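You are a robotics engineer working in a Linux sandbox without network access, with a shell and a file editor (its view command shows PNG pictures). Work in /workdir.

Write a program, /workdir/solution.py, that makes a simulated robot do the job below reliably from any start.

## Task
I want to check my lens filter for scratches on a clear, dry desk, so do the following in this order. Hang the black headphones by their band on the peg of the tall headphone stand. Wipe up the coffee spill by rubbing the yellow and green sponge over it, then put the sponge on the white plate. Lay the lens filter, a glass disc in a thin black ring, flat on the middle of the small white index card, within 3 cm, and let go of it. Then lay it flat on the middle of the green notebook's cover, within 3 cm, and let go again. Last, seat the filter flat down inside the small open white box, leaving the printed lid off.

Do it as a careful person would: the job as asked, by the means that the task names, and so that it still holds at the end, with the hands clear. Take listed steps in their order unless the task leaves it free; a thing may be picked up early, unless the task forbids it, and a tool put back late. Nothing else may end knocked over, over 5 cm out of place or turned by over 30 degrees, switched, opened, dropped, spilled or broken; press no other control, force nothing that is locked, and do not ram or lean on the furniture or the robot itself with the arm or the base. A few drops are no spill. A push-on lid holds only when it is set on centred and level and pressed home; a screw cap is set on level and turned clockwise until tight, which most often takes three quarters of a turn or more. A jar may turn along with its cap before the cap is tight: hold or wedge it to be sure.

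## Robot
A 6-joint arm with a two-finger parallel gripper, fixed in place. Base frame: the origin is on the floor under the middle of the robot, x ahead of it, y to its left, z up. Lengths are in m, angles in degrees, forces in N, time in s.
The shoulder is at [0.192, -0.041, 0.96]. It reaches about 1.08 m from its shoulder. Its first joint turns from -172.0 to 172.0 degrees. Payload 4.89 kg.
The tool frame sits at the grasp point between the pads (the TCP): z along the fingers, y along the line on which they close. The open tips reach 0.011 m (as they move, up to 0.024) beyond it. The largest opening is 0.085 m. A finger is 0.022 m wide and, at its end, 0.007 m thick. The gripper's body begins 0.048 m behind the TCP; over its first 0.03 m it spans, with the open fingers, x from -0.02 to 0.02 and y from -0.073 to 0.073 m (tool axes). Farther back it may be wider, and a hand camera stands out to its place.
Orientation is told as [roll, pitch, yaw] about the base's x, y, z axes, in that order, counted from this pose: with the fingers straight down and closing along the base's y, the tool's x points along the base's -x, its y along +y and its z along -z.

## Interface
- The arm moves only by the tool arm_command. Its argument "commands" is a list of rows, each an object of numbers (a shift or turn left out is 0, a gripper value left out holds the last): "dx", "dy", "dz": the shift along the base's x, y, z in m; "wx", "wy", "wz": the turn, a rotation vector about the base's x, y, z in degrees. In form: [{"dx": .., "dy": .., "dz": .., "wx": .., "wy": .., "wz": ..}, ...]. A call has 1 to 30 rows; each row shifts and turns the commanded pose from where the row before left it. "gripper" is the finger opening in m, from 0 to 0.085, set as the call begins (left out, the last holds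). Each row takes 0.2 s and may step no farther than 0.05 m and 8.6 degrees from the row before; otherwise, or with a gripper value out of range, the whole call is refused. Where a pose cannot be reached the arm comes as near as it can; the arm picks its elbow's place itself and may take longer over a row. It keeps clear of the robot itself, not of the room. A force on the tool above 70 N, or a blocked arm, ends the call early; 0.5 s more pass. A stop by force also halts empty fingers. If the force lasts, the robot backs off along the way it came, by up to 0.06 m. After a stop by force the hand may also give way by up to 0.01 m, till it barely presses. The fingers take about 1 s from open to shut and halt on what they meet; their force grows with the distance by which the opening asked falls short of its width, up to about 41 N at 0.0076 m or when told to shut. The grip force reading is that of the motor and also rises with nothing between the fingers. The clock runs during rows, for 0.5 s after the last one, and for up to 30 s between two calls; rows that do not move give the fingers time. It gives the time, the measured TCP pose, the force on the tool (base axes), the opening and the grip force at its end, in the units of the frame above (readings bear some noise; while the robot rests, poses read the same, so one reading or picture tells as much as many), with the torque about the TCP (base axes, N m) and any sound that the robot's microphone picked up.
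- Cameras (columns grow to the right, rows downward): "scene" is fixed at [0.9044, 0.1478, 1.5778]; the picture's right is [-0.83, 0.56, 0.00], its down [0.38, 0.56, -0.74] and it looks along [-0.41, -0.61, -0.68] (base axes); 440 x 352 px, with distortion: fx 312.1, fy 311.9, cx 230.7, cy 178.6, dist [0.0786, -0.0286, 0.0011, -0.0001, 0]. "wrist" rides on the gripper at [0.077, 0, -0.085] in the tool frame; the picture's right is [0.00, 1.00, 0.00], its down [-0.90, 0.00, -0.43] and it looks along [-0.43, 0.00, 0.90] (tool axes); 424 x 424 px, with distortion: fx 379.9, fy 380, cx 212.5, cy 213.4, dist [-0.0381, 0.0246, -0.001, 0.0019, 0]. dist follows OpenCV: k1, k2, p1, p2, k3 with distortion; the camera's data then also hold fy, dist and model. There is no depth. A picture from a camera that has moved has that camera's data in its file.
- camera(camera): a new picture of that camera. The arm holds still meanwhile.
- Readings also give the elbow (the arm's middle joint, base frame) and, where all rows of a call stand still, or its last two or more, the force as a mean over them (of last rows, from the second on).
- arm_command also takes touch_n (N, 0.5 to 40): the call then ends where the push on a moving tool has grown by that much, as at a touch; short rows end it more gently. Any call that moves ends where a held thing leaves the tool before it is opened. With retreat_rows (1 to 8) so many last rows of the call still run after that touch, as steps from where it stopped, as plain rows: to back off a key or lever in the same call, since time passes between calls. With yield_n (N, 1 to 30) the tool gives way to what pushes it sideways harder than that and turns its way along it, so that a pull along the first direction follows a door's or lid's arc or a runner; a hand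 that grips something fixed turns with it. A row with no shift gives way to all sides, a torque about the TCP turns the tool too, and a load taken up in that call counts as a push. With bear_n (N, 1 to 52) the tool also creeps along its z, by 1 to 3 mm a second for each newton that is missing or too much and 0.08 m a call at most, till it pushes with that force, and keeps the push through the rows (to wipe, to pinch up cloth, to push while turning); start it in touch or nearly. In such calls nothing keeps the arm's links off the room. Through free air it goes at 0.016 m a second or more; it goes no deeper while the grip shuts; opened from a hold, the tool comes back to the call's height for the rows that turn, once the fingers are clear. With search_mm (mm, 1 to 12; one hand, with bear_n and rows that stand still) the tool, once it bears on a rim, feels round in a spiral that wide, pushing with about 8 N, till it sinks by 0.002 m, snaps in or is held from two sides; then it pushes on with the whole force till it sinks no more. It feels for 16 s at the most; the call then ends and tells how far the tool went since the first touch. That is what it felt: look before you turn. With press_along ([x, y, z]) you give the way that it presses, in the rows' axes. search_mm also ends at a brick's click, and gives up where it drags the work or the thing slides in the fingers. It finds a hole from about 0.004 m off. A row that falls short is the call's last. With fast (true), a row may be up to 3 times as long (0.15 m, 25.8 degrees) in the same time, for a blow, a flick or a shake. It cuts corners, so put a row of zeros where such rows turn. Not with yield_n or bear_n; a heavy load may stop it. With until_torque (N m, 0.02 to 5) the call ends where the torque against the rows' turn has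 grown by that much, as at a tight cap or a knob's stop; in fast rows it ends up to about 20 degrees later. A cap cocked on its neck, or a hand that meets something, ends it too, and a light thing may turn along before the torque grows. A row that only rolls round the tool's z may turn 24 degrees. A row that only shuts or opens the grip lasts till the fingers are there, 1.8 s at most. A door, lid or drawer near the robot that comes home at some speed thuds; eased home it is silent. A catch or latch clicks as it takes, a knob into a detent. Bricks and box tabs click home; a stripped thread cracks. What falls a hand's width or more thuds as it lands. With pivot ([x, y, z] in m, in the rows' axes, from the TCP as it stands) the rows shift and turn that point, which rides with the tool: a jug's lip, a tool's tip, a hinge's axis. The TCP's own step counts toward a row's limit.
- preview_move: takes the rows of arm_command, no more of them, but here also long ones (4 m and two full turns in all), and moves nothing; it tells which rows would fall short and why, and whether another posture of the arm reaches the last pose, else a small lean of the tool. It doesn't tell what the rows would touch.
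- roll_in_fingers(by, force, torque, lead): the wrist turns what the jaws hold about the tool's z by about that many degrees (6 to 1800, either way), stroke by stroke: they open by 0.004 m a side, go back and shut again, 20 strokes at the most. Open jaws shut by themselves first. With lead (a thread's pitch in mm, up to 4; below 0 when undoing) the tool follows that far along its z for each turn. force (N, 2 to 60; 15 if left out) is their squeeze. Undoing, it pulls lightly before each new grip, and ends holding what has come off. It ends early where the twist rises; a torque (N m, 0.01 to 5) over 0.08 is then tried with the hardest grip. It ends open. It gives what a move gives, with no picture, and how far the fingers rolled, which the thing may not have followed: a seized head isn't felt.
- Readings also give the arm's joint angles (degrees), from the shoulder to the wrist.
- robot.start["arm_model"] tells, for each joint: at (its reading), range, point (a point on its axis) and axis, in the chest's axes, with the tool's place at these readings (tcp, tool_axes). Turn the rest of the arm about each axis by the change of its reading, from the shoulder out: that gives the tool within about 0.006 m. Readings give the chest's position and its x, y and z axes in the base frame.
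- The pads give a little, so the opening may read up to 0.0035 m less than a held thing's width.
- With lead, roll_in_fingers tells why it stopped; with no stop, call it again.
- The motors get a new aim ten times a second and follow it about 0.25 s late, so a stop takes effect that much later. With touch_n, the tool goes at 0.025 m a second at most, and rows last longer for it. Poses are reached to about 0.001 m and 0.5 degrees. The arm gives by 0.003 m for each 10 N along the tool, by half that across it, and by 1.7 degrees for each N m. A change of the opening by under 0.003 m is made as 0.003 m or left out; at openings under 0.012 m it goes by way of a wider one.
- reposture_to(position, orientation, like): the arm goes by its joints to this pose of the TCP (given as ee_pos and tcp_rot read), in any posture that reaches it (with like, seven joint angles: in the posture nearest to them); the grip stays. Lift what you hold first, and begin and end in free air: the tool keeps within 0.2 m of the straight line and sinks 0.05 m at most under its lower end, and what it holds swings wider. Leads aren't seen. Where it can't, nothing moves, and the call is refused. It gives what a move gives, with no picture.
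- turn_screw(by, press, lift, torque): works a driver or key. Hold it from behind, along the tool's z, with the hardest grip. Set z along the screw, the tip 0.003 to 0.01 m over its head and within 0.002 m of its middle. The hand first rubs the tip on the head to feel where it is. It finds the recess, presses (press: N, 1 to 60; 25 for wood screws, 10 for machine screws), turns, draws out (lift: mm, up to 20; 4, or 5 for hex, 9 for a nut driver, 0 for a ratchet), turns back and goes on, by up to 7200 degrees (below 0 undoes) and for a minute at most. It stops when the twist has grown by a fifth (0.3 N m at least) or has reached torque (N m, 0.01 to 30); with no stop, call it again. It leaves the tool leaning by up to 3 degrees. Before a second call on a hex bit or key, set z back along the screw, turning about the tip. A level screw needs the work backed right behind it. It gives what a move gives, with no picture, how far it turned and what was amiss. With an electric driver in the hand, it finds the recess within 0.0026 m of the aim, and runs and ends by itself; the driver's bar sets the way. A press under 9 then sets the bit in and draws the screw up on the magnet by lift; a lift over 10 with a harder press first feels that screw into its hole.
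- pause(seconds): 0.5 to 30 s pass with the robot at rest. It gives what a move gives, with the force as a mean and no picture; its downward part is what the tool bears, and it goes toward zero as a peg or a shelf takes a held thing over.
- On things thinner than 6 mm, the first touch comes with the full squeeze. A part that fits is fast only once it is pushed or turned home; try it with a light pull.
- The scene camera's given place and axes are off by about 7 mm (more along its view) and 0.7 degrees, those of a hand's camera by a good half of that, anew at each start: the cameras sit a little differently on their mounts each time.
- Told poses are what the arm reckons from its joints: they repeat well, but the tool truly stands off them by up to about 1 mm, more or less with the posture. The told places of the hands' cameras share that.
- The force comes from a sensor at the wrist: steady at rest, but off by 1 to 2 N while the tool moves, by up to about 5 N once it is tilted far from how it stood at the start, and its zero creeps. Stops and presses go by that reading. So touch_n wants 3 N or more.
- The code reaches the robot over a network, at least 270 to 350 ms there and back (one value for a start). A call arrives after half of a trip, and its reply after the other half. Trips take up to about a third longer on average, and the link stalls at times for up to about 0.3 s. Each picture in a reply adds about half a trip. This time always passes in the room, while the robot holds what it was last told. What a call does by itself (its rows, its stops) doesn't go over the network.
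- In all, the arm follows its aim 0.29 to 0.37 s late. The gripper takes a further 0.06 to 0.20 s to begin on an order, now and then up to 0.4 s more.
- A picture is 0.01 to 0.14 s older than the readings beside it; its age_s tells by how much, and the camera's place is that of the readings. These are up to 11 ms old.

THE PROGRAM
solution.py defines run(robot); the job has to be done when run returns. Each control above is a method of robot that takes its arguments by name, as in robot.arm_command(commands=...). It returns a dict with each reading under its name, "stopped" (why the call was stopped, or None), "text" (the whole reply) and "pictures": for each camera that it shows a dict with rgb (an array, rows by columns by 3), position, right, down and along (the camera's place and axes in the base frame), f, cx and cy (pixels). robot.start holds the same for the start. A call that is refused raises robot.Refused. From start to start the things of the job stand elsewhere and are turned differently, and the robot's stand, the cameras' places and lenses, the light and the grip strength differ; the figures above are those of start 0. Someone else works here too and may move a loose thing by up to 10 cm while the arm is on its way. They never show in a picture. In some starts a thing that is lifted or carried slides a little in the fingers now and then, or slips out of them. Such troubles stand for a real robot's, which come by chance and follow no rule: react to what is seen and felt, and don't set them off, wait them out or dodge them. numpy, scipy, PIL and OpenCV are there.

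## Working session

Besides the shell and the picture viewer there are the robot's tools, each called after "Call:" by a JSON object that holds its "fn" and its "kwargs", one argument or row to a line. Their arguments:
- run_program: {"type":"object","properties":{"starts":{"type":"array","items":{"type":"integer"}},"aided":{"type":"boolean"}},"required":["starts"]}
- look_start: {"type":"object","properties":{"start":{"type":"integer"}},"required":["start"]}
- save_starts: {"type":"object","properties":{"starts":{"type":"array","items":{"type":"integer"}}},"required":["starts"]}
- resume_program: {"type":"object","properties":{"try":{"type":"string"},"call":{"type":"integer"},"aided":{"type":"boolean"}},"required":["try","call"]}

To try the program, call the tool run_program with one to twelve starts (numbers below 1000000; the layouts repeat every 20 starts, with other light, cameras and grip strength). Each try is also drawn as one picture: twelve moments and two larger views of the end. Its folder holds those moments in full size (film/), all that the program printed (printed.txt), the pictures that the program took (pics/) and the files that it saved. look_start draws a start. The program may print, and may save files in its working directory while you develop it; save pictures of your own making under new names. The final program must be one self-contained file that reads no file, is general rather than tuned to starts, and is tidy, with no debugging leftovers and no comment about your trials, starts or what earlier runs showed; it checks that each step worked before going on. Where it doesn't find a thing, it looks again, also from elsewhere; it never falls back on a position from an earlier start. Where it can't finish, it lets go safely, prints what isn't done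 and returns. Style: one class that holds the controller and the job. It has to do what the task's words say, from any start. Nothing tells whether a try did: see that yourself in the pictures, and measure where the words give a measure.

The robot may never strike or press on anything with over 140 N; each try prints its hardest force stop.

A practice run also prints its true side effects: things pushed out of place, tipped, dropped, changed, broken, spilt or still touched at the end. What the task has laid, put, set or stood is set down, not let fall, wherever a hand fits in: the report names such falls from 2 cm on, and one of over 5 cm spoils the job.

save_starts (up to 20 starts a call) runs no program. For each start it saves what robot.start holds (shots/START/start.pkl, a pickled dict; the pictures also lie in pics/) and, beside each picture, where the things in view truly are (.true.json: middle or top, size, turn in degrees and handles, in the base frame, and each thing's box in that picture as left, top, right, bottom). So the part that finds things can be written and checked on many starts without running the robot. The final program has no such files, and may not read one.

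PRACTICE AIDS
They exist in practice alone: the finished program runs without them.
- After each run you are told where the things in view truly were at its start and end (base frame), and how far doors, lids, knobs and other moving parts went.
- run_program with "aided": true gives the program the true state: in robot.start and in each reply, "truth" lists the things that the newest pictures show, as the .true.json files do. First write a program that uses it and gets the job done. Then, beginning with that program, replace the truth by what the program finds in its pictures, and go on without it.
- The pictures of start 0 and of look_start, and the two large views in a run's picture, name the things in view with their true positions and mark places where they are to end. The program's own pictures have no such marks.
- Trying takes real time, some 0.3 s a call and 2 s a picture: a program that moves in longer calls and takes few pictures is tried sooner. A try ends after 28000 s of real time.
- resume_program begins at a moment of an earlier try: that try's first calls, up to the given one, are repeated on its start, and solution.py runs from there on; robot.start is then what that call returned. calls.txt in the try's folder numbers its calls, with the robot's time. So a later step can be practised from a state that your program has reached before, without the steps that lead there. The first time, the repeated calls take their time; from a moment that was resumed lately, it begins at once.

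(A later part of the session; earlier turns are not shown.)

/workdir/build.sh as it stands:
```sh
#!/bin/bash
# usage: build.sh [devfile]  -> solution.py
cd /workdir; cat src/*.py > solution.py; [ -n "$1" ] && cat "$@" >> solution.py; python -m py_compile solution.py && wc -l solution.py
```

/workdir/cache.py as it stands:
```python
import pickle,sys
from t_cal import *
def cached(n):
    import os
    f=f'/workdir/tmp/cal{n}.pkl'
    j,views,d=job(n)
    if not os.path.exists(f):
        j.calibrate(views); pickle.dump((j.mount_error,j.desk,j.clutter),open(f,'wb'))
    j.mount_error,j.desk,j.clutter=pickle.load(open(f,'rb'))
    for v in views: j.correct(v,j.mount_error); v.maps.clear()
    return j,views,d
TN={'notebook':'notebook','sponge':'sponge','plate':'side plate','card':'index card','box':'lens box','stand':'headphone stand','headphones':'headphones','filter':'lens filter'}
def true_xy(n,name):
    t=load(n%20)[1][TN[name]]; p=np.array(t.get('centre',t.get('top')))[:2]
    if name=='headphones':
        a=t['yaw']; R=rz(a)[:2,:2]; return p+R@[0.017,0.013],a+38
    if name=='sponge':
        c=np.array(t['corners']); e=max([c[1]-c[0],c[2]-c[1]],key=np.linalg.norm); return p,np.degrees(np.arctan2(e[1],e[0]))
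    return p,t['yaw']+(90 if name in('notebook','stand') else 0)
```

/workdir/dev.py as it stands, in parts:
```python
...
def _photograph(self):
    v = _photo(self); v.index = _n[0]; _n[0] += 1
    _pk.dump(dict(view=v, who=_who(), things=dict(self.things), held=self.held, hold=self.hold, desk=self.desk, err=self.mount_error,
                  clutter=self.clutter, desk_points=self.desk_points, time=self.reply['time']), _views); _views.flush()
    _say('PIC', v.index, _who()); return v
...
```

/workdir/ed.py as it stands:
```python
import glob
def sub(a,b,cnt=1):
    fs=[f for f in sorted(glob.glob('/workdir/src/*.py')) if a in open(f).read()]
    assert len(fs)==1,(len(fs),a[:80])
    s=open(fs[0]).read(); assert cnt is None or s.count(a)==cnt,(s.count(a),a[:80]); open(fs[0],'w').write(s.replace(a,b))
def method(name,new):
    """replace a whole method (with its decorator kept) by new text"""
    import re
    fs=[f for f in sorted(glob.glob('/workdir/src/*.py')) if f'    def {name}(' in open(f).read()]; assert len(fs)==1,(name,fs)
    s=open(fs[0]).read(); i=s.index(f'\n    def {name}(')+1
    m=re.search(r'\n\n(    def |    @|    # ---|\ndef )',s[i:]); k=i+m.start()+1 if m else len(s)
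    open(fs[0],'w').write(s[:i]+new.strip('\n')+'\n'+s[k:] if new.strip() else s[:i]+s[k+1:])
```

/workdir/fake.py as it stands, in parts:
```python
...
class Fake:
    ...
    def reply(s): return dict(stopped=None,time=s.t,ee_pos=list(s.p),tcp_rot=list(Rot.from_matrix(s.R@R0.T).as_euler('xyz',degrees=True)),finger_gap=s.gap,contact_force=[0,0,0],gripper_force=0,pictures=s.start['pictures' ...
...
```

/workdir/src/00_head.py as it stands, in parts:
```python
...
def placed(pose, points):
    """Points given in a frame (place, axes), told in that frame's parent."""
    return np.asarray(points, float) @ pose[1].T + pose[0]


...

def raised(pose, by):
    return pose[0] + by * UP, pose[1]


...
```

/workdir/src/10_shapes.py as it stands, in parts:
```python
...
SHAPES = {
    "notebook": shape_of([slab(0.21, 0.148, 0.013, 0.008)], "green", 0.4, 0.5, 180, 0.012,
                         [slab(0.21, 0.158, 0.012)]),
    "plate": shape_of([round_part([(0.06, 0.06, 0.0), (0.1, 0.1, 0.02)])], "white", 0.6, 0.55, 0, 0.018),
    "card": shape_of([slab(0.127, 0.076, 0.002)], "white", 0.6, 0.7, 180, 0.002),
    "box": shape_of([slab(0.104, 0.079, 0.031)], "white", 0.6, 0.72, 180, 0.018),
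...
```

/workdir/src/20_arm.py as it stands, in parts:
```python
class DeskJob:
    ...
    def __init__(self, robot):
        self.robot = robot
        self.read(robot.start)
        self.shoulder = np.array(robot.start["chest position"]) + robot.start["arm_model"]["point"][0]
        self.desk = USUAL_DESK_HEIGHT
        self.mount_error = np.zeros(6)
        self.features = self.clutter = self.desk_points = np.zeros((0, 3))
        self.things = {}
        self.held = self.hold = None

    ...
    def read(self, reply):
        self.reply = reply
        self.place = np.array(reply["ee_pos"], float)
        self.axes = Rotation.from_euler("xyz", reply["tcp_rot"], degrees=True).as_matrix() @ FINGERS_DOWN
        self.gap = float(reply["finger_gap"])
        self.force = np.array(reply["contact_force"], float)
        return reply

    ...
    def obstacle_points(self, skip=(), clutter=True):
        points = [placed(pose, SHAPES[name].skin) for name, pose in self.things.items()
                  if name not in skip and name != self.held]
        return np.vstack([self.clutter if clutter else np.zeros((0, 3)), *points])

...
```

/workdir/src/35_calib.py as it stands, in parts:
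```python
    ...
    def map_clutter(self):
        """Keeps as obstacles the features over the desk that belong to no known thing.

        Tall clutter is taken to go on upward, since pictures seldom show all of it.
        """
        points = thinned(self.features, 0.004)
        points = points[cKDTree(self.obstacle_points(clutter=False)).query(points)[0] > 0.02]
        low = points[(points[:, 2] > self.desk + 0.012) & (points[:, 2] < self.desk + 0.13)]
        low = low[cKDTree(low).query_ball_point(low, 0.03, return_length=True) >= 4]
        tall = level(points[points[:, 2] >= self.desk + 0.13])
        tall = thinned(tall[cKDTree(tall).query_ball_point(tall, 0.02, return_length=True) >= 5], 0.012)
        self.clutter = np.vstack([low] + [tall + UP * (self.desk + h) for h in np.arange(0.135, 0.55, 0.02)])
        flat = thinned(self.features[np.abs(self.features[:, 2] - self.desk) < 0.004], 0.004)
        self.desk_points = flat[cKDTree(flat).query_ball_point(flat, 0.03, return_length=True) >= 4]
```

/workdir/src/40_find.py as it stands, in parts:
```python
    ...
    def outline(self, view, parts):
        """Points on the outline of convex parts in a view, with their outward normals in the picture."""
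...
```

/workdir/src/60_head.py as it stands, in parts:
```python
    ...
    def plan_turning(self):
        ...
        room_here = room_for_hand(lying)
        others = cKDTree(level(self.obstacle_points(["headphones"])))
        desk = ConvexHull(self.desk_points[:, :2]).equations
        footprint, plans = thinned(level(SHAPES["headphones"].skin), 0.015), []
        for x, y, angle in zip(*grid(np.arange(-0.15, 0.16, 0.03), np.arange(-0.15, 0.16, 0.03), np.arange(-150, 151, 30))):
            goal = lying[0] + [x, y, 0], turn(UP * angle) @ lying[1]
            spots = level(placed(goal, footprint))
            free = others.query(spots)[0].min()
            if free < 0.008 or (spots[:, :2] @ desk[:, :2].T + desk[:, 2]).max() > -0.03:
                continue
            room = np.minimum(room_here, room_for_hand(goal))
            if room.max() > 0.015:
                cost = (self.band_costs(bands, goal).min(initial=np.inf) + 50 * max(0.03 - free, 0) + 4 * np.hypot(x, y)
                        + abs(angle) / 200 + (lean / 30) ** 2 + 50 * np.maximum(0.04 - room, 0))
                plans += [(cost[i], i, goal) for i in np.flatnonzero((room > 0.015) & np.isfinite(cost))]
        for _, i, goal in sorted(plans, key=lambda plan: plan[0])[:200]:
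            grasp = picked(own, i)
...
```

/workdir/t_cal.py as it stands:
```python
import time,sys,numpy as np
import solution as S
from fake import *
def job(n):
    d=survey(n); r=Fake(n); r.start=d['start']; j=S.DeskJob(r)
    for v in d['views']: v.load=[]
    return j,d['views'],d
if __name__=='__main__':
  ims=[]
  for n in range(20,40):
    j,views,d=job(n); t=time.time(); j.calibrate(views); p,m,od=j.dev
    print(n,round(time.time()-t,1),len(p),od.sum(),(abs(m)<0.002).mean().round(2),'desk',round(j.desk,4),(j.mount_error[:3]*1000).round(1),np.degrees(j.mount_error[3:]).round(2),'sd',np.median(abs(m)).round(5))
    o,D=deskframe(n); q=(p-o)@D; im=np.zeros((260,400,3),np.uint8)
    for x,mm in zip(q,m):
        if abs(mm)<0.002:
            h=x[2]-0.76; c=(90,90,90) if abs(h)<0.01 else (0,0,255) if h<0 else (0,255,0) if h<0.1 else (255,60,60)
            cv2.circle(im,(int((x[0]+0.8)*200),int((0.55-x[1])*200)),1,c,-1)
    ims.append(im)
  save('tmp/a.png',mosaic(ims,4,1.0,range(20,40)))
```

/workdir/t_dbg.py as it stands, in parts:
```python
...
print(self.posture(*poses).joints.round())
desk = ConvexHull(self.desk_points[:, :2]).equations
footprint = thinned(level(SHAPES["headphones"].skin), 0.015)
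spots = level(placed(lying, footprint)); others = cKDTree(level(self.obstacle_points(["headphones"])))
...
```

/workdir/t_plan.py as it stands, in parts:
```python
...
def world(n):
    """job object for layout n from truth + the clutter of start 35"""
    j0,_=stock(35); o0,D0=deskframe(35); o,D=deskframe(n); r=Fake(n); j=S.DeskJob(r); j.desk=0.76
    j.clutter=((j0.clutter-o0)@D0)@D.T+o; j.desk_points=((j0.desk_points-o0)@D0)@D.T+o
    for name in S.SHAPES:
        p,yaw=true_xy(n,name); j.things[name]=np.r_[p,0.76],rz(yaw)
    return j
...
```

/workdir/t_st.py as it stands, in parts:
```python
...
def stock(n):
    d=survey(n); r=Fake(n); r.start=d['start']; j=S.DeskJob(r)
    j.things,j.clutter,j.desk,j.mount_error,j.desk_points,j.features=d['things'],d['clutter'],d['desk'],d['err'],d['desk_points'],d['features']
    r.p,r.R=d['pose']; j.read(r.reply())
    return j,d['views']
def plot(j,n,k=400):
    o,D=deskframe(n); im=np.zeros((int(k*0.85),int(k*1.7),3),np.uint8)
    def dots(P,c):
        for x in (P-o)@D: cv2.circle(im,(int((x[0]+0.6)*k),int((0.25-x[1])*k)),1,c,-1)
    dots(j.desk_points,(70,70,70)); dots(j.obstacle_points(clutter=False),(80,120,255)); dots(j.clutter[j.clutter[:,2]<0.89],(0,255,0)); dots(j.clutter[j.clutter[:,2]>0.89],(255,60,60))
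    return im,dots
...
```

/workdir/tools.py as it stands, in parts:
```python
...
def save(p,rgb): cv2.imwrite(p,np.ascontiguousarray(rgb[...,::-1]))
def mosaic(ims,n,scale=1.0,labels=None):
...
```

View /workdir/tmp/a.png

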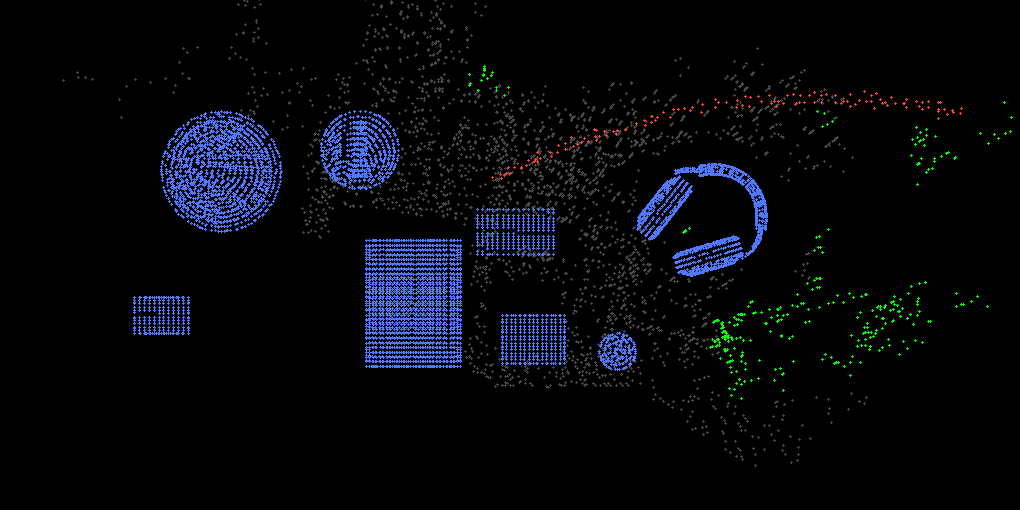

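```bash
cd /workdir; python - <<'EOF'
from ed import *
sub('''        low = low[cKDTree(low).query_ball_point(low, 0.03, return_length=True) >= 4]
''','''        low = low[cKDTree(low).query_ball_point(low, 0.03, return_length=True) >= 4]
        low = low[inside_by(placed(self.things["headphones"], SHAPES["headphones"].skin), low) < 0]
''')
sub('''def raised(pose, by):''','''def inside_by(outline, points):
    """Seen from above: how far points lie inside the convex hull of other points."""
    sides = ConvexHull(outline[:, :2]).equations
    return -np.max(points[..., :2] @ sides[:, :2].T + sides[:, 2], axis=-1)


def raised(pose, by):''')
sub('''        desk = ConvexHull(self.desk_points[:, :2]).equations
''','')
sub('''(spots[:, :2] @ desk[:, :2].T + desk[:, 2]).max() > -0.03:''','''inside_by(self.desk_outline, spots).min() < 0.03:''')
sub('''        self.desk_points = flat[cKDTree(flat).query_ball_point(flat, 0.03, return_length=True) >= 4]
''','''        flat = np.vstack([flat[cKDTree(flat).query_ball_point(flat, 0.03, return_length=True) >= 4],
                          self.obstacle_points(clutter=False)])
        self.desk_outline = flat[ConvexHull(flat[:, :2]).vertices]
''')
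sub('self.features = self.clutter = self.desk_points = np.zeros((0, 3))','self.features = self.clutter = self.desk_outline = np.zeros((0, 3))')
EOF
sed -i 's/desk_points=self.desk_points/desk_outline=self.desk_outline/' dev.py
python - <<'EOF'
import re
s=open('/workdir/t_st.py').read()
s=s.replace("    r.p,r.R=d['pose']; j.read(r.reply())","    r.p,r.R=d['pose']; j.read(r.reply()); j.map_clutter()")
s=s.replace("dots(j.desk_points,(70,70,70))","dots(j.desk_outline,(255,255,255))")
open('/workdir/t_st.py','w').write(s)
s=open('/workdir/t_plan.py').read()
s=s.replace("j.desk_points=((j0.desk_points-o0)","j.desk_outline=((j0.desk_outline-o0)")
open('/workdir/t_plan.py','w').write(s)
EOF
./build.sh; (python t_plan.py 0 3 5 6 12 > tmp/o1.txt 2>&1 &) ; python t_plan.py 14 17 18 19; sleep 5; cat tmp/o1.txt
```

```text
965 solution.py
14 r=0.92 TURN cup ang -130 lean 0 by 0 [-0.042 -0.042] q [43. 17.] [62. 16.]; ang 42 lean 8 cost 1.4 way [  6. -10.] q [  28. -133.] hang [ 252.   98. -133.] 27.0
17 r=0.95 TURN cup ang -130 lean 0 by -30 [-0.042 -0.042] q [27. 20.] [57. 51.]; ang -39 lean 8 cost 1.2 way [6. 0.] q [ 38. 151.] hang [248.  57. 136.] 17.1
18 r=1.03 TURN cup ang -134 lean -20 by -30 [-0.064 -0.064] q [27. 26.] [54. 60.]; ang -47 lean 8 cost 1.7 way [6. 0.] q [ 22. 161.] hang [235.  61. 140.] 13.2
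19 r=1.00 TURN cup ang -132 lean -10 by -30 [-0.064 -0.064] q [25. 28.] [58. 61.]; ang -39 lean 8 cost 1.2 way [6. 0.] q [ 35. 158.] hang [235.  65. 134.] 14.0
0 r=1.00 TURN cup ang -132 lean -10 by -30 [-0.064 -0.064] q [25. 28.] [58. 61.]; ang -39 lean 8 cost 1.2 way [6. 0.] q [ 35. 158.] hang [235.  65. 134.] 15.0
3 r=0.95 TURN cup ang -130 lean 0 by -30 [-0.042 -0.042] q [27. 20.] [57. 51.]; ang -39 lean 8 cost 1.2 way [6. 0.] q [ 38. 151.] hang [248.  57. 136.] 15.7
5 r=0.94 TURN cup ang -130 lean 0 by -30 [-0.021 -0.021] q [36. 31.] [51. 64.]; ang -39 lean 8 cost 1.2 way [6. 0.] q [ 36. 163.] hang [236.  74. 132.] 17.0
6 r=0.92 TURN cup ang -130 lean 0 by 0 [-0.042 -0.042] q [43. 22.] [62. 21.]; ang -39 lean 8 cost 1.2 way [6. 0.] q [ 32. 124.] hang [249.  62. 134.] 18.5
```

```bash
cd /workdir; cat tmp/o1.txt; cat e3.py; ls runs; cat cache.py
```

```text
0 r=1.00 TURN cup ang -132 lean -10 by -30 [-0.064 -0.064] q [25. 28.] [58. 61.]; ang -39 lean 8 cost 1.2 way [6. 0.] q [ 35. 158.] hang [235.  65. 134.] 15.0
3 r=0.95 TURN cup ang -130 lean 0 by -30 [-0.042 -0.042] q [27. 20.] [57. 51.]; ang -39 lean 8 cost 1.2 way [6. 0.] q [ 38. 151.] hang [248.  57. 136.] 15.7
5 r=0.94 TURN cup ang -130 lean 0 by -30 [-0.021 -0.021] q [36. 31.] [51. 64.]; ang -39 lean 8 cost 1.2 way [6. 0.] q [ 36. 163.] hang [236.  74. 132.] 17.0
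6 r=0.92 TURN cup ang -130 lean 0 by 0 [-0.042 -0.042] q [43. 22.] [62. 21.]; ang -39 lean 8 cost 1.2 way [6. 0.] q [ 32. 124.] hang [249.  62. 134.] 18.5
12 r=0.99 TURN cup ang -132 lean -10 by -30 [-0.064 -0.064] q [29. 23.] [61. 56.]; ang -39 lean 8 cost 1.2 way [6. 0.] q [ 36. 154.] hang [242.  60. 135.] 17.3
def run(robot):
    b=B(robot); T=truth(robot.start)
    S=T['headphone stand']; o=np.r_[S.get('top',S.get('centre'))[:2],0]; D=rz(S['yaw'])
    W=lambda x,y,z:o+D@np.array([x,y,z])
    V=lambda a:D@np.array([np.cos(np.radians(a)),np.sin(np.radians(a)),0])
    C=W(0.585,-0.105,0.76); al=-48
    g=C+V(38+al)*0.085+Z*0.024
    R=tool(-Z,V(38+al+90))
    path(b,W(0.3,-0.3,1.05),tool(-Z,V(-90)))
    path(b,g+Z*0.13,R,gripper=0.05); b.show('hover'); b.pic('wrist','hover')
    b.move(g,step=0.02,zeros=2); b.show('down'); b.pic('wrist','down')
    b.grip(0.0,6); b.show('grip'); b.pic('wrist','grip')
    b.move(g+Z*0.03,step=0.01,zeros=3); b.show('lift'); b.pic('wrist','lift')
    b.move(g+Z*0.15,step=0.02,zeros=3); b.show('lift2'); b.pic('wrist','lift2');b.pic('scene','lift2')
    pit=np.radians(12); eu=V(38)*np.cos(pit)-Z*np.sin(pit); en=Z*np.cos(pit)+V(38)*np.sin(pit); HR=np.array([eu,np.cross(en,eu),en]).T
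    apex=C+V(38)*0.075+Z*0.016
    HT=np.array([Z,np.cross(-V(90),Z),-V(90)]).T; HT=rv(V(0)*-8)@HT
    Q=HT@HR.T; Rh=Q@R; off=Q@(g-apex)
    print('hang ik',ik(W(0,0,1.036)+off,Rh))
    path(b,W(0.42,-0.25,1.05),rv(np.degrees(Rot.from_matrix(Rh@R.T).as_rotvec())*0.5)@R,step=0.02,turn=4,zeros=3); b.show('half'); b.pic('wrist','half');b.pic('scene','half')
    path(b,W(0,-0.13,1.066)+off,Rh,step=0.02,turn=4,zeros=3); b.show('pre'); b.pic('wrist','pre');b.pic('scene','pre')
    b.move(W(0,0.0,1.066)+off,step=0.015,zeros=3); b.show('in'); b.pic('wrist','in');b.pic('scene','in')
    for i in range(12):
        b.move(b.cp-Z*0.004,step=0.004,zeros=3); b.show('low')
        if i==0: f0=b.o['contact_force'][2]
        if b.o['contact_force'][2]-f0>2: break
    b.pic('wrist','low')
    b.grip(0.05,6); b.show('open'); b.pic('wrist','open')
    b.move(b.cp-Rh[:,2]*0.12,step=0.015,zeros=3); b.show('back'); b.pic('wrist','back');b.pic('scene','back')
    path(b,W(0.1,-0.3,1.15),tool(-Z,V(-90)));b.pic('wrist','top')
002_start0
003_start10
004_start10
005_start10
006_start20
006_start21
006_start22
006_start23
006_start24
006_start25
006_start26
006_start27
006_start28
006_start29
007_start30
007_start31
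007_start32
007_start33
007_start34
007_start35
007_start36
007_start37
007_start38
007_start39
008_start23
009_start23
010_start35
010_start37
010_start38
010_start43
010_start49
010_start50
011_start50
import pickle,sys
from t_cal import *
def cached(n):
    import os
    f=f'/workdir/tmp/cal{n}.pkl'
    j,views,d=job(n)
    if not os.path.exists(f):
        j.calibrate(views); pickle.dump((j.mount_error,j.desk,j.clutter),open(f,'wb'))
    j.mount_error,j.desk,j.clutter=pickle.load(open(f,'rb'))
    for v in views: j.correct(v,j.mount_error); v.maps.clear()
    return j,views,d
TN={'notebook':'notebook','sponge':'sponge','plate':'side plate','card':'index card','box':'lens box','stand':'headphone stand','headphones':'headphones','filter':'lens filter'}
def true_xy(n,name):
    t=load(n%20)[1][TN[name]]; p=np.array(t.get('centre',t.get('top')))[:2]
    if name=='headphones':
        a=t['yaw']; R=rz(a)[:2,:2]; return p+R@[0.017,0.013],a+38
    if name=='sponge':
        c=np.array(t['corners']); e=max([c[1]-c[0],c[2]-c[1]],key=np.linalg.norm); return p,np.degrees(np.arctan2(e[1],e[0]))
    return p,t['yaw']+(90 if name in('notebook','stand') else 0)
```

```bash
cd /workdir; ls runs/003_start10 runs/004_start10 runs/004_start10/pics | head -70
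```

```text
runs/003_start10:
calls.txt
film
film.png
log.pkl
pics
printed.txt
solution.py

runs/004_start10:
calls.txt
film
film.png
log.pkl
pics
printed.txt
solution.py

runs/004_start10/pics:
000_scene.json
000_scene.png
000_wrist.json
000_wrist.png
005_wrist.json
005_wrist.png
007_wrist.json
007_wrist.png
010_wrist.json
010_wrist.png
013_wrist.json
013_wrist.png
015_wrist.json
015_wrist.png
016_scene.json
016_scene.png
019_wrist.json
019_wrist.png
020_scene.json
020_scene.png
024_wrist.json
024_wrist.png
025_scene.json
025_scene.png
027_wrist.json
027_wrist.png
028_scene.json
028_scene.png
042_wrist.json
042_wrist.png
045_wrist.json
045_wrist.png
047_wrist.json
047_wrist.png
048_scene.json
048_scene.png
052_wrist.json
052_wrist.png
```

```bash
cd /workdir; python - <<'EOF'
from tools import *
import glob
fs=sorted(glob.glob('runs/004_start10/pics/*_wrist.png'))[1:]
save('tmp/a.png',mosaic([cv2.imread(f)[...,::-1] for f in fs],4,0.8,[f[-13:-10] for f in fs]))
fs=sorted(glob.glob('runs/004_start10/pics/*_scene.png'))
save('tmp/b.png',mosaic([cv2.imread(f)[...,::-1] for f in fs],3,1,[f[-13:-10] for f in fs]))
EOF
```

```text
(no output)
```

View /workdir/tmp/a.png

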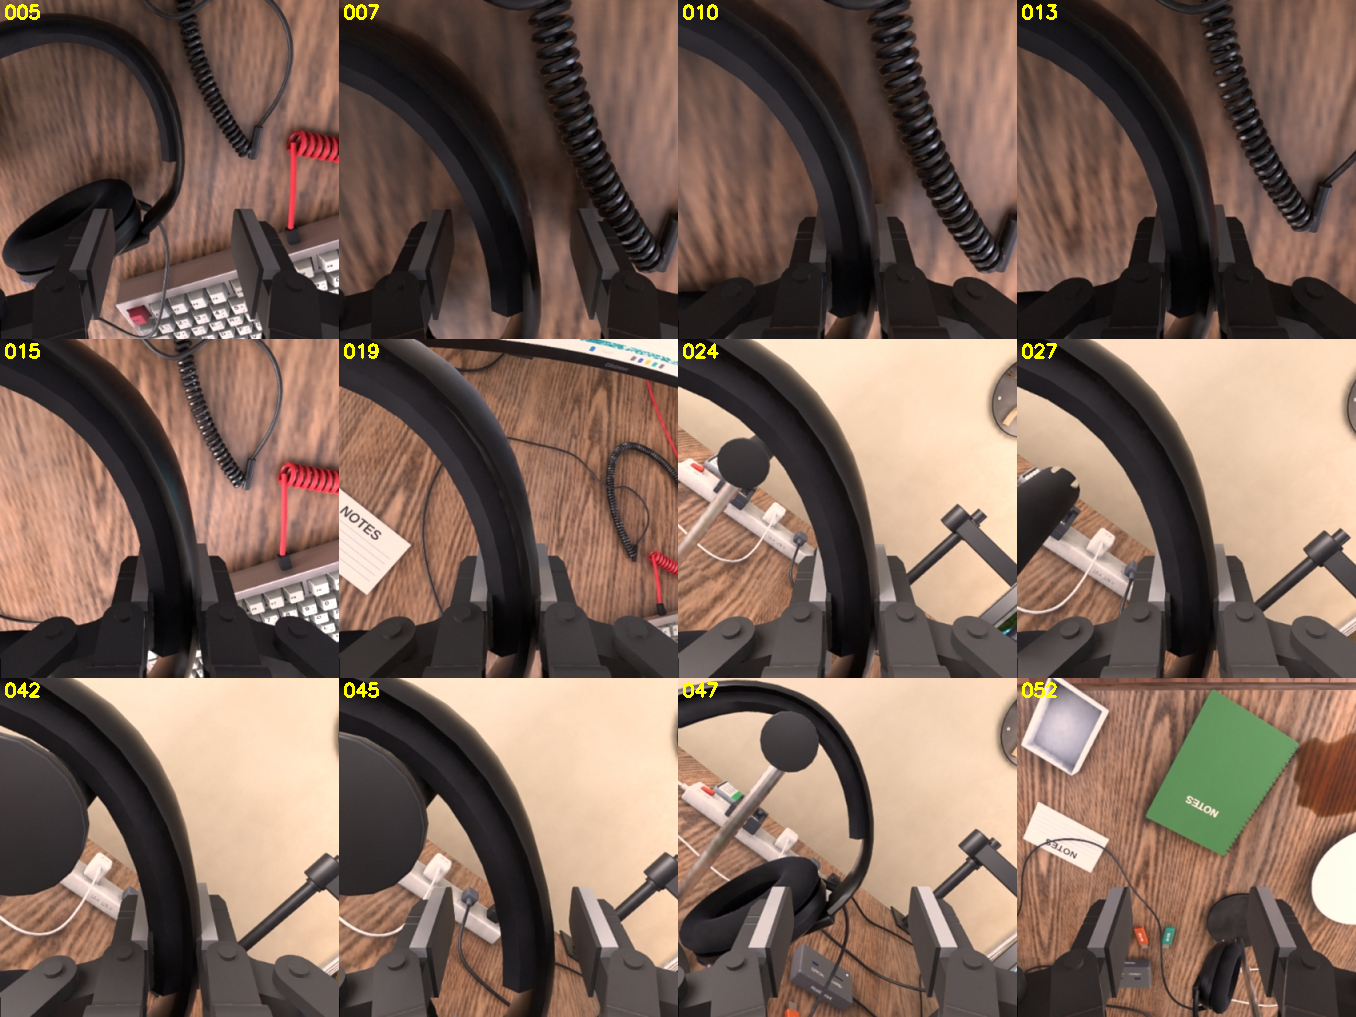

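View /workdir/tmp/b.png

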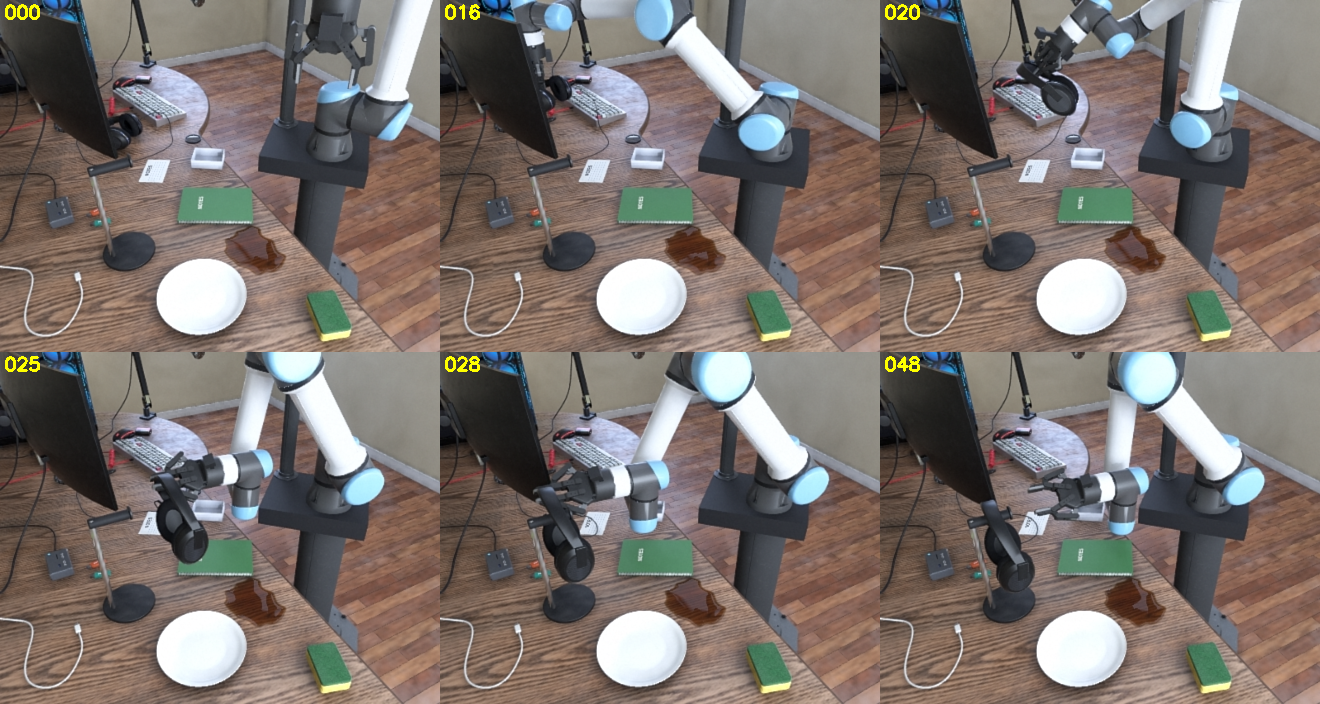

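```bash
cd /workdir; sed -n 1,200p runs/004_start10/printed.txt | cut -c1-200 | tail -30; cat e4.py; cut -c1-220 runs/005_start10/printed.txt | head -60
```

```text
hover t 13.0 p [0.0754, -0.822, 0.9145] cmd-meas [ 1.1 -1.2 -0.5] rot [-0.2, -0.1, 125.2] F [0.5, 0.3, 1.0] M [-0.02, 0.06, 0.02] gap 0.0504 0.1 q [-98.3, 50.3, 0.0, 50.6, 100.7, 89.9, 136.4] stop Non
down t 16.3 p [0.0752, -0.8221, 0.7854] cmd-meas [ 1.3 -1.1 -1.4] rot [-0.1, 0.0, 125.3] F [0.8, 0.1, 1.6] M [0.02, 0.12, 0.03] gap 0.0504 0.1 q [-98.3, 56.9, 0.0, 58.0, 114.7, 89.9, 136.4] stop None 
grip t 19.9 p [0.0752, -0.822, 0.7854] cmd-meas [ 1.3 -1.2 -1.4] rot [-0.2, 0.0, 125.3] F [0.3, 0.4, 0.8] M [-0.03, 0.0, 0.03] gap 0.0147 42.5 q [-98.3, 56.9, 0.0, 58.0, 114.7, 89.9, 136.4] stop None 
lift t 22.8 p [0.075, -0.8221, 0.8146] cmd-meas [ 1.5 -1.1 -0.6] rot [0.4, 0.0, 125.3] F [0.2, 0.3, -2.2] M [-0.21, 0.24, 0.01] gap 0.0147 42.9 q [-98.3, 54.9, 0.0, 57.4, 112.5, 90.3, 136.5] stop None
lift2 t 26.1 p [0.0751, -0.8227, 0.9348] cmd-meas [ 1.4 -0.5 -0.8] rot [-0.3, -0.1, 125.3] F [0.1, 0.4, -2.1] M [-0.26, 0.24, 0.02] gap 0.0147 43.0 q [-98.4, 49.9, 0.0, 48.4, 98.0, 89.9, 136.4] stop N
hang ik (array([-57.3708966 ,  44.88577403,   0.        , 111.94446615,
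       250.92500328,  77.65971367, 138.87654637]), {'el': array([ 0.22171681, -0.25258677,  1.26111891]), 'w1': array([ 0.30488014, -0.38248023,  0.9007364 ]), 'w2': array([ 0.41773207, -0.31022761,  
half t 32.8 p [0.1588, -0.5554, 1.0506] cmd-meas [ 1.4  0.2 -0.6] rot [26.2, 41.6, 156.2] F [-1.0, 1.9, -3.2] M [-0.36, 0.03, 0.01] gap 0.0147 43.3 q [-108.1, -2.8, 0.0, 128.9, 162.7, 56.7, 117.1] sto
pre t 42.2 p [0.4925, -0.3841, 1.0475] cmd-meas [ 0.2  1.1 -0.1] rot [95.8, 47.9, -130.8] F [-2.2, 4.5, -3.3] M [-0.06, 0.06, -0.25] gap 0.0147 43.0 q [-62.5, 33.4, 0.0, 134.4, 261.9, 72.6, 139.3] sto
in t 46.6 p [0.5843, -0.4758, 1.0477] cmd-meas [ 0.3  0.9 -0.3] rot [95.8, 47.9, -130.8] F [-2.7, 5.0, -2.8] M [-0.01, 0.1, -0.25] gap 0.0147 43.1 q [-57.4, 40.8, 0.0, 112.5, 247.2, 77.7, 138.9] stop 
low t 49.7 p [0.5845, -0.4756, 1.0436] cmd-meas [ 0.1  0.7 -0.2] rot [95.8, 47.9, -130.8] F [-2.4, 4.5, -2.2] M [0.06, 0.18, -0.2] gap 0.0147 42.4 q [-57.4, 41.3, 0.0, 112.4, 247.7, 77.7, 138.9] stop 
low t 51.7 p [0.5845, -0.4758, 1.0399] cmd-meas [ 0.1  0.9 -0.5] rot [95.8, 47.9, -130.8] F [-2.7, 4.7, -3.7] M [-0.08, 0.02, -0.19] gap 0.0147 43.1 q [-57.4, 41.8, 0.0, 112.3, 248.2, 77.7, 138.9] sto
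low t 53.7 p [0.5847, -0.4755, 1.0355] cmd-meas [-0.1  0.6 -0.1] rot [95.8, 47.9, -130.8] F [-2.3, 4.3, -3.1] M [-0.04, 0.07, -0.2] gap 0.0147 42.9 q [-57.4, 42.4, 0.0, 112.3, 248.7, 77.7, 138.9] stop
low t 55.7 p [0.5845, -0.4756, 1.0316] cmd-meas [ 0.1  0.7 -0.2] rot [95.8, 47.9, -130.8] F [-3.2, 4.6, -2.6] M [0.02, 0.14, -0.15] gap 0.0147 42.8 q [-57.4, 42.9, 0.0, 112.2, 249.1, 77.7, 138.9] stop
low t 57.7 p [0.5846, -0.4755, 1.028] cmd-meas [-0.   0.6 -0.6] rot [95.8, 47.9, -130.8] F [-2.1, 4.4, -2.4] M [0.03, 0.15, -0.22] gap 0.0147 43.2 q [-57.4, 43.4, 0.0, 112.1, 249.5, 77.8, 138.9] stop 
low t 59.7 p [0.5846, -0.4755, 1.024] cmd-meas [-0.   0.6 -0.6] rot [95.8, 47.9, -130.8] F [-2.6, 4.4, -3.0] M [-0.03, 0.09, -0.18] gap 0.0147 42.9 q [-57.4, 43.9, 0.0, 112.1, 250.0, 77.8, 138.9] stop
low t 61.7 p [0.5847, -0.4755, 1.0196] cmd-meas [-0.1  0.6 -0.2] rot [95.8, 47.9, -130.8] F [-2.6, 4.7, -2.7] M [0.0, 0.13, -0.2] gap 0.0147 43.2 q [-57.4, 44.6, 0.0, 111.9, 250.5, 77.8, 138.9] stop N
low t 63.7 p [0.5848, -0.4756, 1.0159] cmd-meas [-0.2  0.7 -0.5] rot [95.8, 47.9, -130.8] F [-2.2, 4.6, -2.9] M [-0.02, 0.1, -0.24] gap 0.0147 43.1 q [-57.4, 45.0, 0.0, 111.9, 250.9, 77.8, 138.9] stop
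low t 65.7 p [0.5847, -0.4756, 1.012] cmd-meas [-0.1  0.7 -0.6] rot [95.8, 47.9, -130.8] F [-2.0, 4.6, -2.5] M [0.03, 0.14, -0.26] gap 0.0147 42.5 q [-57.3, 45.5, 0.0, 111.8, 251.3, 77.8, 138.9] stop 
low t 67.7 p [0.5848, -0.4756, 1.0088] cmd-meas [-0.2  0.7 -1.4] rot [95.8, 48.5, -130.8] F [-1.8, 5.0, 2.2] M [0.22, -0.08, -0.23] gap 0.0147 43.0 q [-57.3, 46.0, 0.0, 111.7, 251.6, 77.9, 139.4] stop
open t 71.8 p [0.5849, -0.4756, 1.0085] cmd-meas [-0.3  0.7 -1.1] rot [96.0, 48.8, -130.6] F [-2.8, 4.0, -0.2] M [0.13, -0.02, -0.12] gap 0.0495 0.1 q [-57.3, 46.1, 0.0, 111.6, 251.8, 77.9, 139.8] sto
back t 75.6 p [0.4993, -0.3908, 0.999] cmd-meas [ 0.6  0.5 -0. ] rot [96.2, 48.0, -130.5] F [-2.3, 4.2, -0.8] M [0.11, -0.1, -0.19] gap 0.0495 0.2 q [-61.9, 42.7, 0.0, 131.5, 268.5, 73.2, 139.4] stop 
def run(robot):
    b=B(robot); T=truth(robot.start)
    S=T['headphone stand']; o=np.r_[S.get('top',S.get('centre'))[:2],0]; D=rz(S['yaw'])
    W=lambda x,y,z:o+D@np.array([x,y,z])
    V=lambda a:D@np.array([np.cos(np.radians(a)),np.sin(np.radians(a)),0])
    sp=T['sponge']; c=np.array(sp['corners']); e=[c[1]-c[0],c[2]-c[1]]; e=max(e,key=np.linalg.norm); e[2]=0
    if e@V(-90)<0:e=-e
    R=tool(-Z,e); g=np.r_[sp['centre'][:2],0.76+0.024]
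    path(b,g+Z*0.12,R); b.pic('wrist','hover')
    b.move(g,step=0.02,zeros=2); b.show('down')
    for w in(0.058,0.052,0.046,0.04):
        b.grip(w,4); b.show('grip%g'%w)
    b.pic('wrist','grip')
    b.move(g+Z*0.05,step=0.02,zeros=3); b.show('lift'); b.pic('wrist','lift')
    R=tool(-Z,V(-90))
    path(b,W(-0.14,-0.25,1.0),R); b.pic('wrist','over')
    s0=W(-0.19,-0.28,0.80)
    path(b,s0,R,zeros=3); b.show('above')
    b.move(s0-Z*0.025,step=0.005,touch_n=3); b.show('touch')
    for f in(4,8):
        b.take(robot.arm_command(commands=[dict(dx=0.)]*5,bear_n=f)); b.show('bear%g'%f)
    b.pic('wrist','pressed')
    d=V(0)*0.015
    b.take(robot.arm_command(commands=[dict(dx=d[0],dy=d[1])]*5,bear_n=6)); b.show('wipe'); print(b.o['text'])
    b.cp,b.cR=b.p.copy(),R
    b.move(b.p+Z*0.04); b.move(W(-0.14,-0.25,1.0)); b.pic('wrist','w1'); b.pic('scene','w1')
    b.move(s0,zeros=2); b.move(s0-Z*0.025,step=0.005,touch_n=3); b.show('touch')
    b.take(robot.arm_command(commands=([dict(dx=d[0],dy=d[1])]*5+[dict(dx=-d[0],dy=-d[1])]*5)*2,bear_n=6)); b.show('wipe')
    b.cp,b.cR=b.p.copy(),R
    b.move(b.p+Z*0.04); b.move(W(-0.14,-0.25,1.0)); b.pic('wrist','w2'); b.pic('scene','w2')
    P=np.array(T['side plate']['centre']); path(b,np.r_[P[:2],0.83],R,zeros=2); b.move(b.cp-Z*0.05,step=0.005,touch_n=3); b.show('plate')
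    b.grip(0.085); b.move(b.p+Z*0.15); b.pic('wrist','plate')
    F=np.array(T['lens filter']['centre']); bx=T['lens box']; y=rz(bx['yaw'])[:,0]; x=np.cross(y,-Z)
    if x@V(-90)<0:x=-x
    R=tool(-Z,x)
    path(b,W(0,-0.25,1.0),R)
    path(b,np.r_[F[:2],0.87],R,gripper=0.075); b.pic('wrist','fhover')
    b.move(np.r_[F[:2],0.79],zeros=2); b.show('f')
    b.move(np.r_[F[:2],0.765],step=0.004,touch_n=3); b.show('ftouch')
    b.take(robot.pause(seconds=0.5)); b.show('ftouch'); b.cp=b.p.copy()
    b.move(b.p+Z*0.005,zeros=2); b.show('up')
    b.grip(0.055); b.show('fgrip'); b.pic('wrist','fgrip')
    b.move(b.cp+Z*0.08,step=0.02,zeros=2); b.show('flift'); b.pic('wrist','flift')
    X=np.array(bx['top']); b.move(np.r_[X[:2],0.84],step=0.02,zeros=2); b.pic('wrist','bhover')
    b.move(np.r_[X[:2],0.79],step=0.01,zeros=2); b.show('b');b.move(np.r_[X[:2],0.77],step=0.004,touch_n=3); b.show('btouch'); b.pic('wrist','btouch')
    b.grip(0.067); b.show('bopen'); b.move(b.p+Z*0.1,step=0.01,zeros=1); b.pic('wrist','bend')
down t 6.6 p [0.6884, 0.0618, 0.7842] cmd-meas [-0.4  0.2 -0.2] rot [0.1, -0.1, 27.3] F [0.4, 1.0, 0.5] M [-0.13, 0.07, 0.03] gap 0.0852 0.1 q [-6.7, 35.1, 0.0, 100.9, 136.1, 89.8, -34.0] stop None []
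grip0.058 t 9.0 p [0.6885, 0.062, 0.7847] cmd-meas [-0.5  0.  -0.7] rot [0.1, -0.2, 27.3] F [0.3, -0.2, 2.2] M [0.02, 0.02, 0.02] gap 0.0591 3.5 q [-6.7, 35.0, 0.0, 100.9, 136.0, 89.8, -34.0] stop None []
grip0.052 t 11.2 p [0.6883, 0.0618, 0.7857] cmd-meas [-0.3  0.2 -1.7] rot [0.1, -0.2, 27.3] F [0.2, -0.4, 2.8] M [0.04, 0.02, 0.03] gap 0.0525 5.3 q [-6.7, 34.9, 0.0, 100.9, 135.9, 89.8, -34.0] stop None []
grip0.046 t 13.2 p [0.6886, 0.0618, 0.7862] cmd-meas [-0.6  0.2 -2.2] rot [0.0, -0.2, 27.3] F [0.2, 0.0, 4.0] M [-0.02, 0.04, 0.02] gap 0.0471 7.5 q [-6.7, 34.9, 0.0, 100.9, 135.9, 89.9, -34.0] stop None []
grip0.04 t 15.4 p [0.6885, 0.0616, 0.7866] cmd-meas [-0.5  0.4 -2.6] rot [0.0, -0.3, 27.3] F [-0.2, 0.0, 6.7] M [0.0, 0.02, 0.02] gap 0.0417 10.6 q [-6.7, 34.8, 0.0, 101.0, 136.0, 89.9, -34.1] stop None []
lift t 18.1 p [0.6878, 0.0618, 0.8346] cmd-meas [ 0.2  0.2 -0.6] rot [0.0, -0.2, 27.3] F [0.4, 0.5, -0.4] M [-0.08, 0.05, 0.01] gap 0.0411 7.8 q [-6.7, 30.3, 0.0, 99.5, 129.9, 89.8, -34.1] stop None []
above t 25.9 p [0.5704, -0.1022, 0.8006] cmd-meas [-0.  -0.5 -0.6] rot [-0.2, -0.1, -44.8] F [0.5, 0.2, 0.4] M [-0.03, 0.06, 0.03] gap 0.0411 8.2 q [-26.1, 22.6, 0.0, 119.6, 142.3, 90.2, 18.7] stop None []
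touch t 27.8 p [0.5707, -0.1022, 0.7896] cmd-meas [0. 0. 0.] rot [-0.2, -0.1, -44.8] F [0.7, 1.0, 0.8] M [-0.12, 0.1, 0.02] gap 0.0411 8.3 q [-26.1, 24.0, 0.0, 120.0, 144.0, 90.3, 18.7] stop stopped in row 5: the force o
bear4 t 29.8 p [0.571, -0.1024, 0.7881] cmd-meas [-0.3  0.2  1.5] rot [-0.2, -0.2, -44.8] F [0.6, 1.0, 3.2] M [-0.11, 0.11, 0.03] gap 0.0411 8.6 q [-26.1, 24.1, 0.0, 120.0, 144.2, 90.3, 18.7] stop None []
bear8 t 31.8 p [0.5712, -0.1027, 0.7862] cmd-meas [-0.5  0.5  3.4] rot [-0.2, -0.2, -44.8] F [0.0, 1.4, 6.1] M [-0.12, 0.13, 0.01] gap 0.0417 9.4 q [-26.1, 24.4, 0.0, 120.0, 144.6, 90.3, 18.7] stop None []
wipe t 34.3 p [0.5191, -0.1547, 0.7863] cmd-meas [51.6 52.5  3.3] rot [0.1, -0.3, -44.8] F [3.5, 2.6, 5.4] M [0.06, 0.09, 0.02] gap 0.0417 8.7 q [-34.7, 20.9, 0.0, 126.2, 147.4, 89.9, 10.0] stop None []
time: 34.3
ee_pos: [0.5191, -0.1547, 0.7863]
tcp_rot: [0.1, -0.3, -44.8]
contact_force: [3.5, 2.6, 5.4]
moment: [0.06, 0.09, 0.02]
finger_gap: 0.0417
gripper_force: 8.7
joint angles: [-34.7, 20.9, 0.0, 126.2, 147.4, 89.9, 10.0]
elbow: [0.1892, -0.081, 1.3571]
joints allow a turn about the tool's z of: [160.0, -180.0]
chest position: [0.0, 0.0, 0.9601]
chest axes: [[1.0, 0.0, 0.0], [0.0, 1.0, -0.0001], [0.0, 0.0001, 1.0]]
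touch t 43.1 p [0.5694, -0.1037, 0.7895] cmd-meas [0. 0. 0.] rot [0.0, 0.0, -44.8] F [0.0, 1.1, 1.8] M [-0.13, 0.0, 0.02] gap 0.0411 7.8 q [-26.4, 23.9, 0.0, 120.2, 144.1, 90.0, 18.4] stop stopped in row 5: the force on 
wipe t 48.1 p [0.5683, -0.1058, 0.7856] cmd-meas [1.1 2.1 3.9] rot [-0.3, -0.2, -44.8] F [-2.2, -2.2, 5.3] M [-0.12, 0.1, 0.01] gap 0.0417 9.4 q [-26.5, 24.3, 0.0, 120.3, 144.6, 90.4, 18.3] stop None []
plate t 58.4 p [0.7184, -0.2096, 0.7966] cmd-meas [0. 0. 0.] rot [0.0, 0.1, -44.8] F [0.5, 0.4, 1.1] M [-0.08, 0.07, 0.01] gap 0.0411 8.0 q [-28.8, 40.0, 0.0, 89.0, 128.9, 90.0, 16.0] stop stopped in row 10: the force on
f t 74.8 p [0.0688, -0.4873, 0.7899] cmd-meas [0.2 1.3 0.1] rot [0.0, -0.1, 10.7] F [0.5, 0.3, 0.6] M [-0.04, 0.06, 0.03] gap 0.0753 0.1 q [-105.0, 20.7, 0.0, 125.4, 146.0, 89.9, -115.7] stop None []
ftouch t 77.0 p [0.0685, -0.4877, 0.7746] cmd-meas [0. 0. 0.] rot [0.0, -0.1, 10.8] F [0.8, 0.5, 2.9] M [-0.04, 0.06, 0.06] gap 0.0753 0.5 q [-105.0, 22.9, 0.0, 125.8, 148.6, 89.9, -115.7] stop stopped in row 7: the forc
ftouch t 78.3 p [0.0685, -0.4877, 0.7746] cmd-meas [0. 0. 0.] rot [0.0, -0.1, 10.8] F [0.4, 0.1, 1.7] M [-0.04, 0.04, 0.04] gap 0.0756 0.1 q [-105.0, 22.9, 0.0, 125.8, 148.6, 89.9, -115.8] stop None []
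up t 79.9 p [0.0685, -0.4872, 0.7796] cmd-meas [ 0.  -0.5  0. ] rot [0.0, -0.1, 10.7] F [0.9, 0.1, 0.2] M [-0.02, 0.12, 0.0] gap 0.0753 0.0 q [-105.0, 22.1, 0.0, 125.7, 147.8, 89.9, -115.8] stop None []
fgrip t 82.3 p [0.0685, -0.4872, 0.7798] cmd-meas [ 0.  -0.5 -0.2] rot [0.0, -0.1, 10.7] F [1.0, 0.1, 0.3] M [-0.01, 0.14, 0.0] gap 0.0585 20.6 q [-105.0, 22.1, 0.0, 125.7, 147.7, 89.9, -115.8] stop None []
flift t 85.0 p [0.0684, -0.4868, 0.859] cmd-meas [ 0.1 -0.9  0.6] rot [0.0, -0.1, 10.7] F [0.8, 0.3, -0.4] M [-0.04, 0.1, 0.01] gap 0.0585 20.5 q [-105.0, 12.0, 0.0, 122.4, 134.3, 89.9, -115.8] stop None []
b t 91.6 p [0.1922, -0.3826, 0.7896] cmd-meas [-0.2 -0.4  0.4] rot [0.0, -0.2, 10.7] F [0.6, 0.3, 0.2] M [-0.03, 0.07, 0.04] gap 0.0585 20.4 q [-90.4, 12.5, 0.0, 138.5, 151.0, 89.9, -101.1] stop None []
btouch t 93.3 p [0.1921, -0.3831, 0.7833] cmd-meas [0. 0. 0.] rot [0.0, -0.1, 10.7] F [0.6, 0.1, 2.8] M [0.02, 0.09, 0.04] gap 0.0585 20.3 q [-90.4, 13.7, 0.0, 138.7, 152.3, 89.9, -101.1] stop stopped in row 4: the force
bopen t 96.1 p [0.1921, -0.383, 0.7833] cmd-meas [ 0.  -0.1  0. ] rot [0.0, -0.1, 10.7] F [0.4, -0.3, 1.7] M [0.04, 0.05, 0.04] gap 0.0675 0.0 q [-90.4, 13.7, 0.0, 138.7, 152.3, 89.9, -101.1] stop None []
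```

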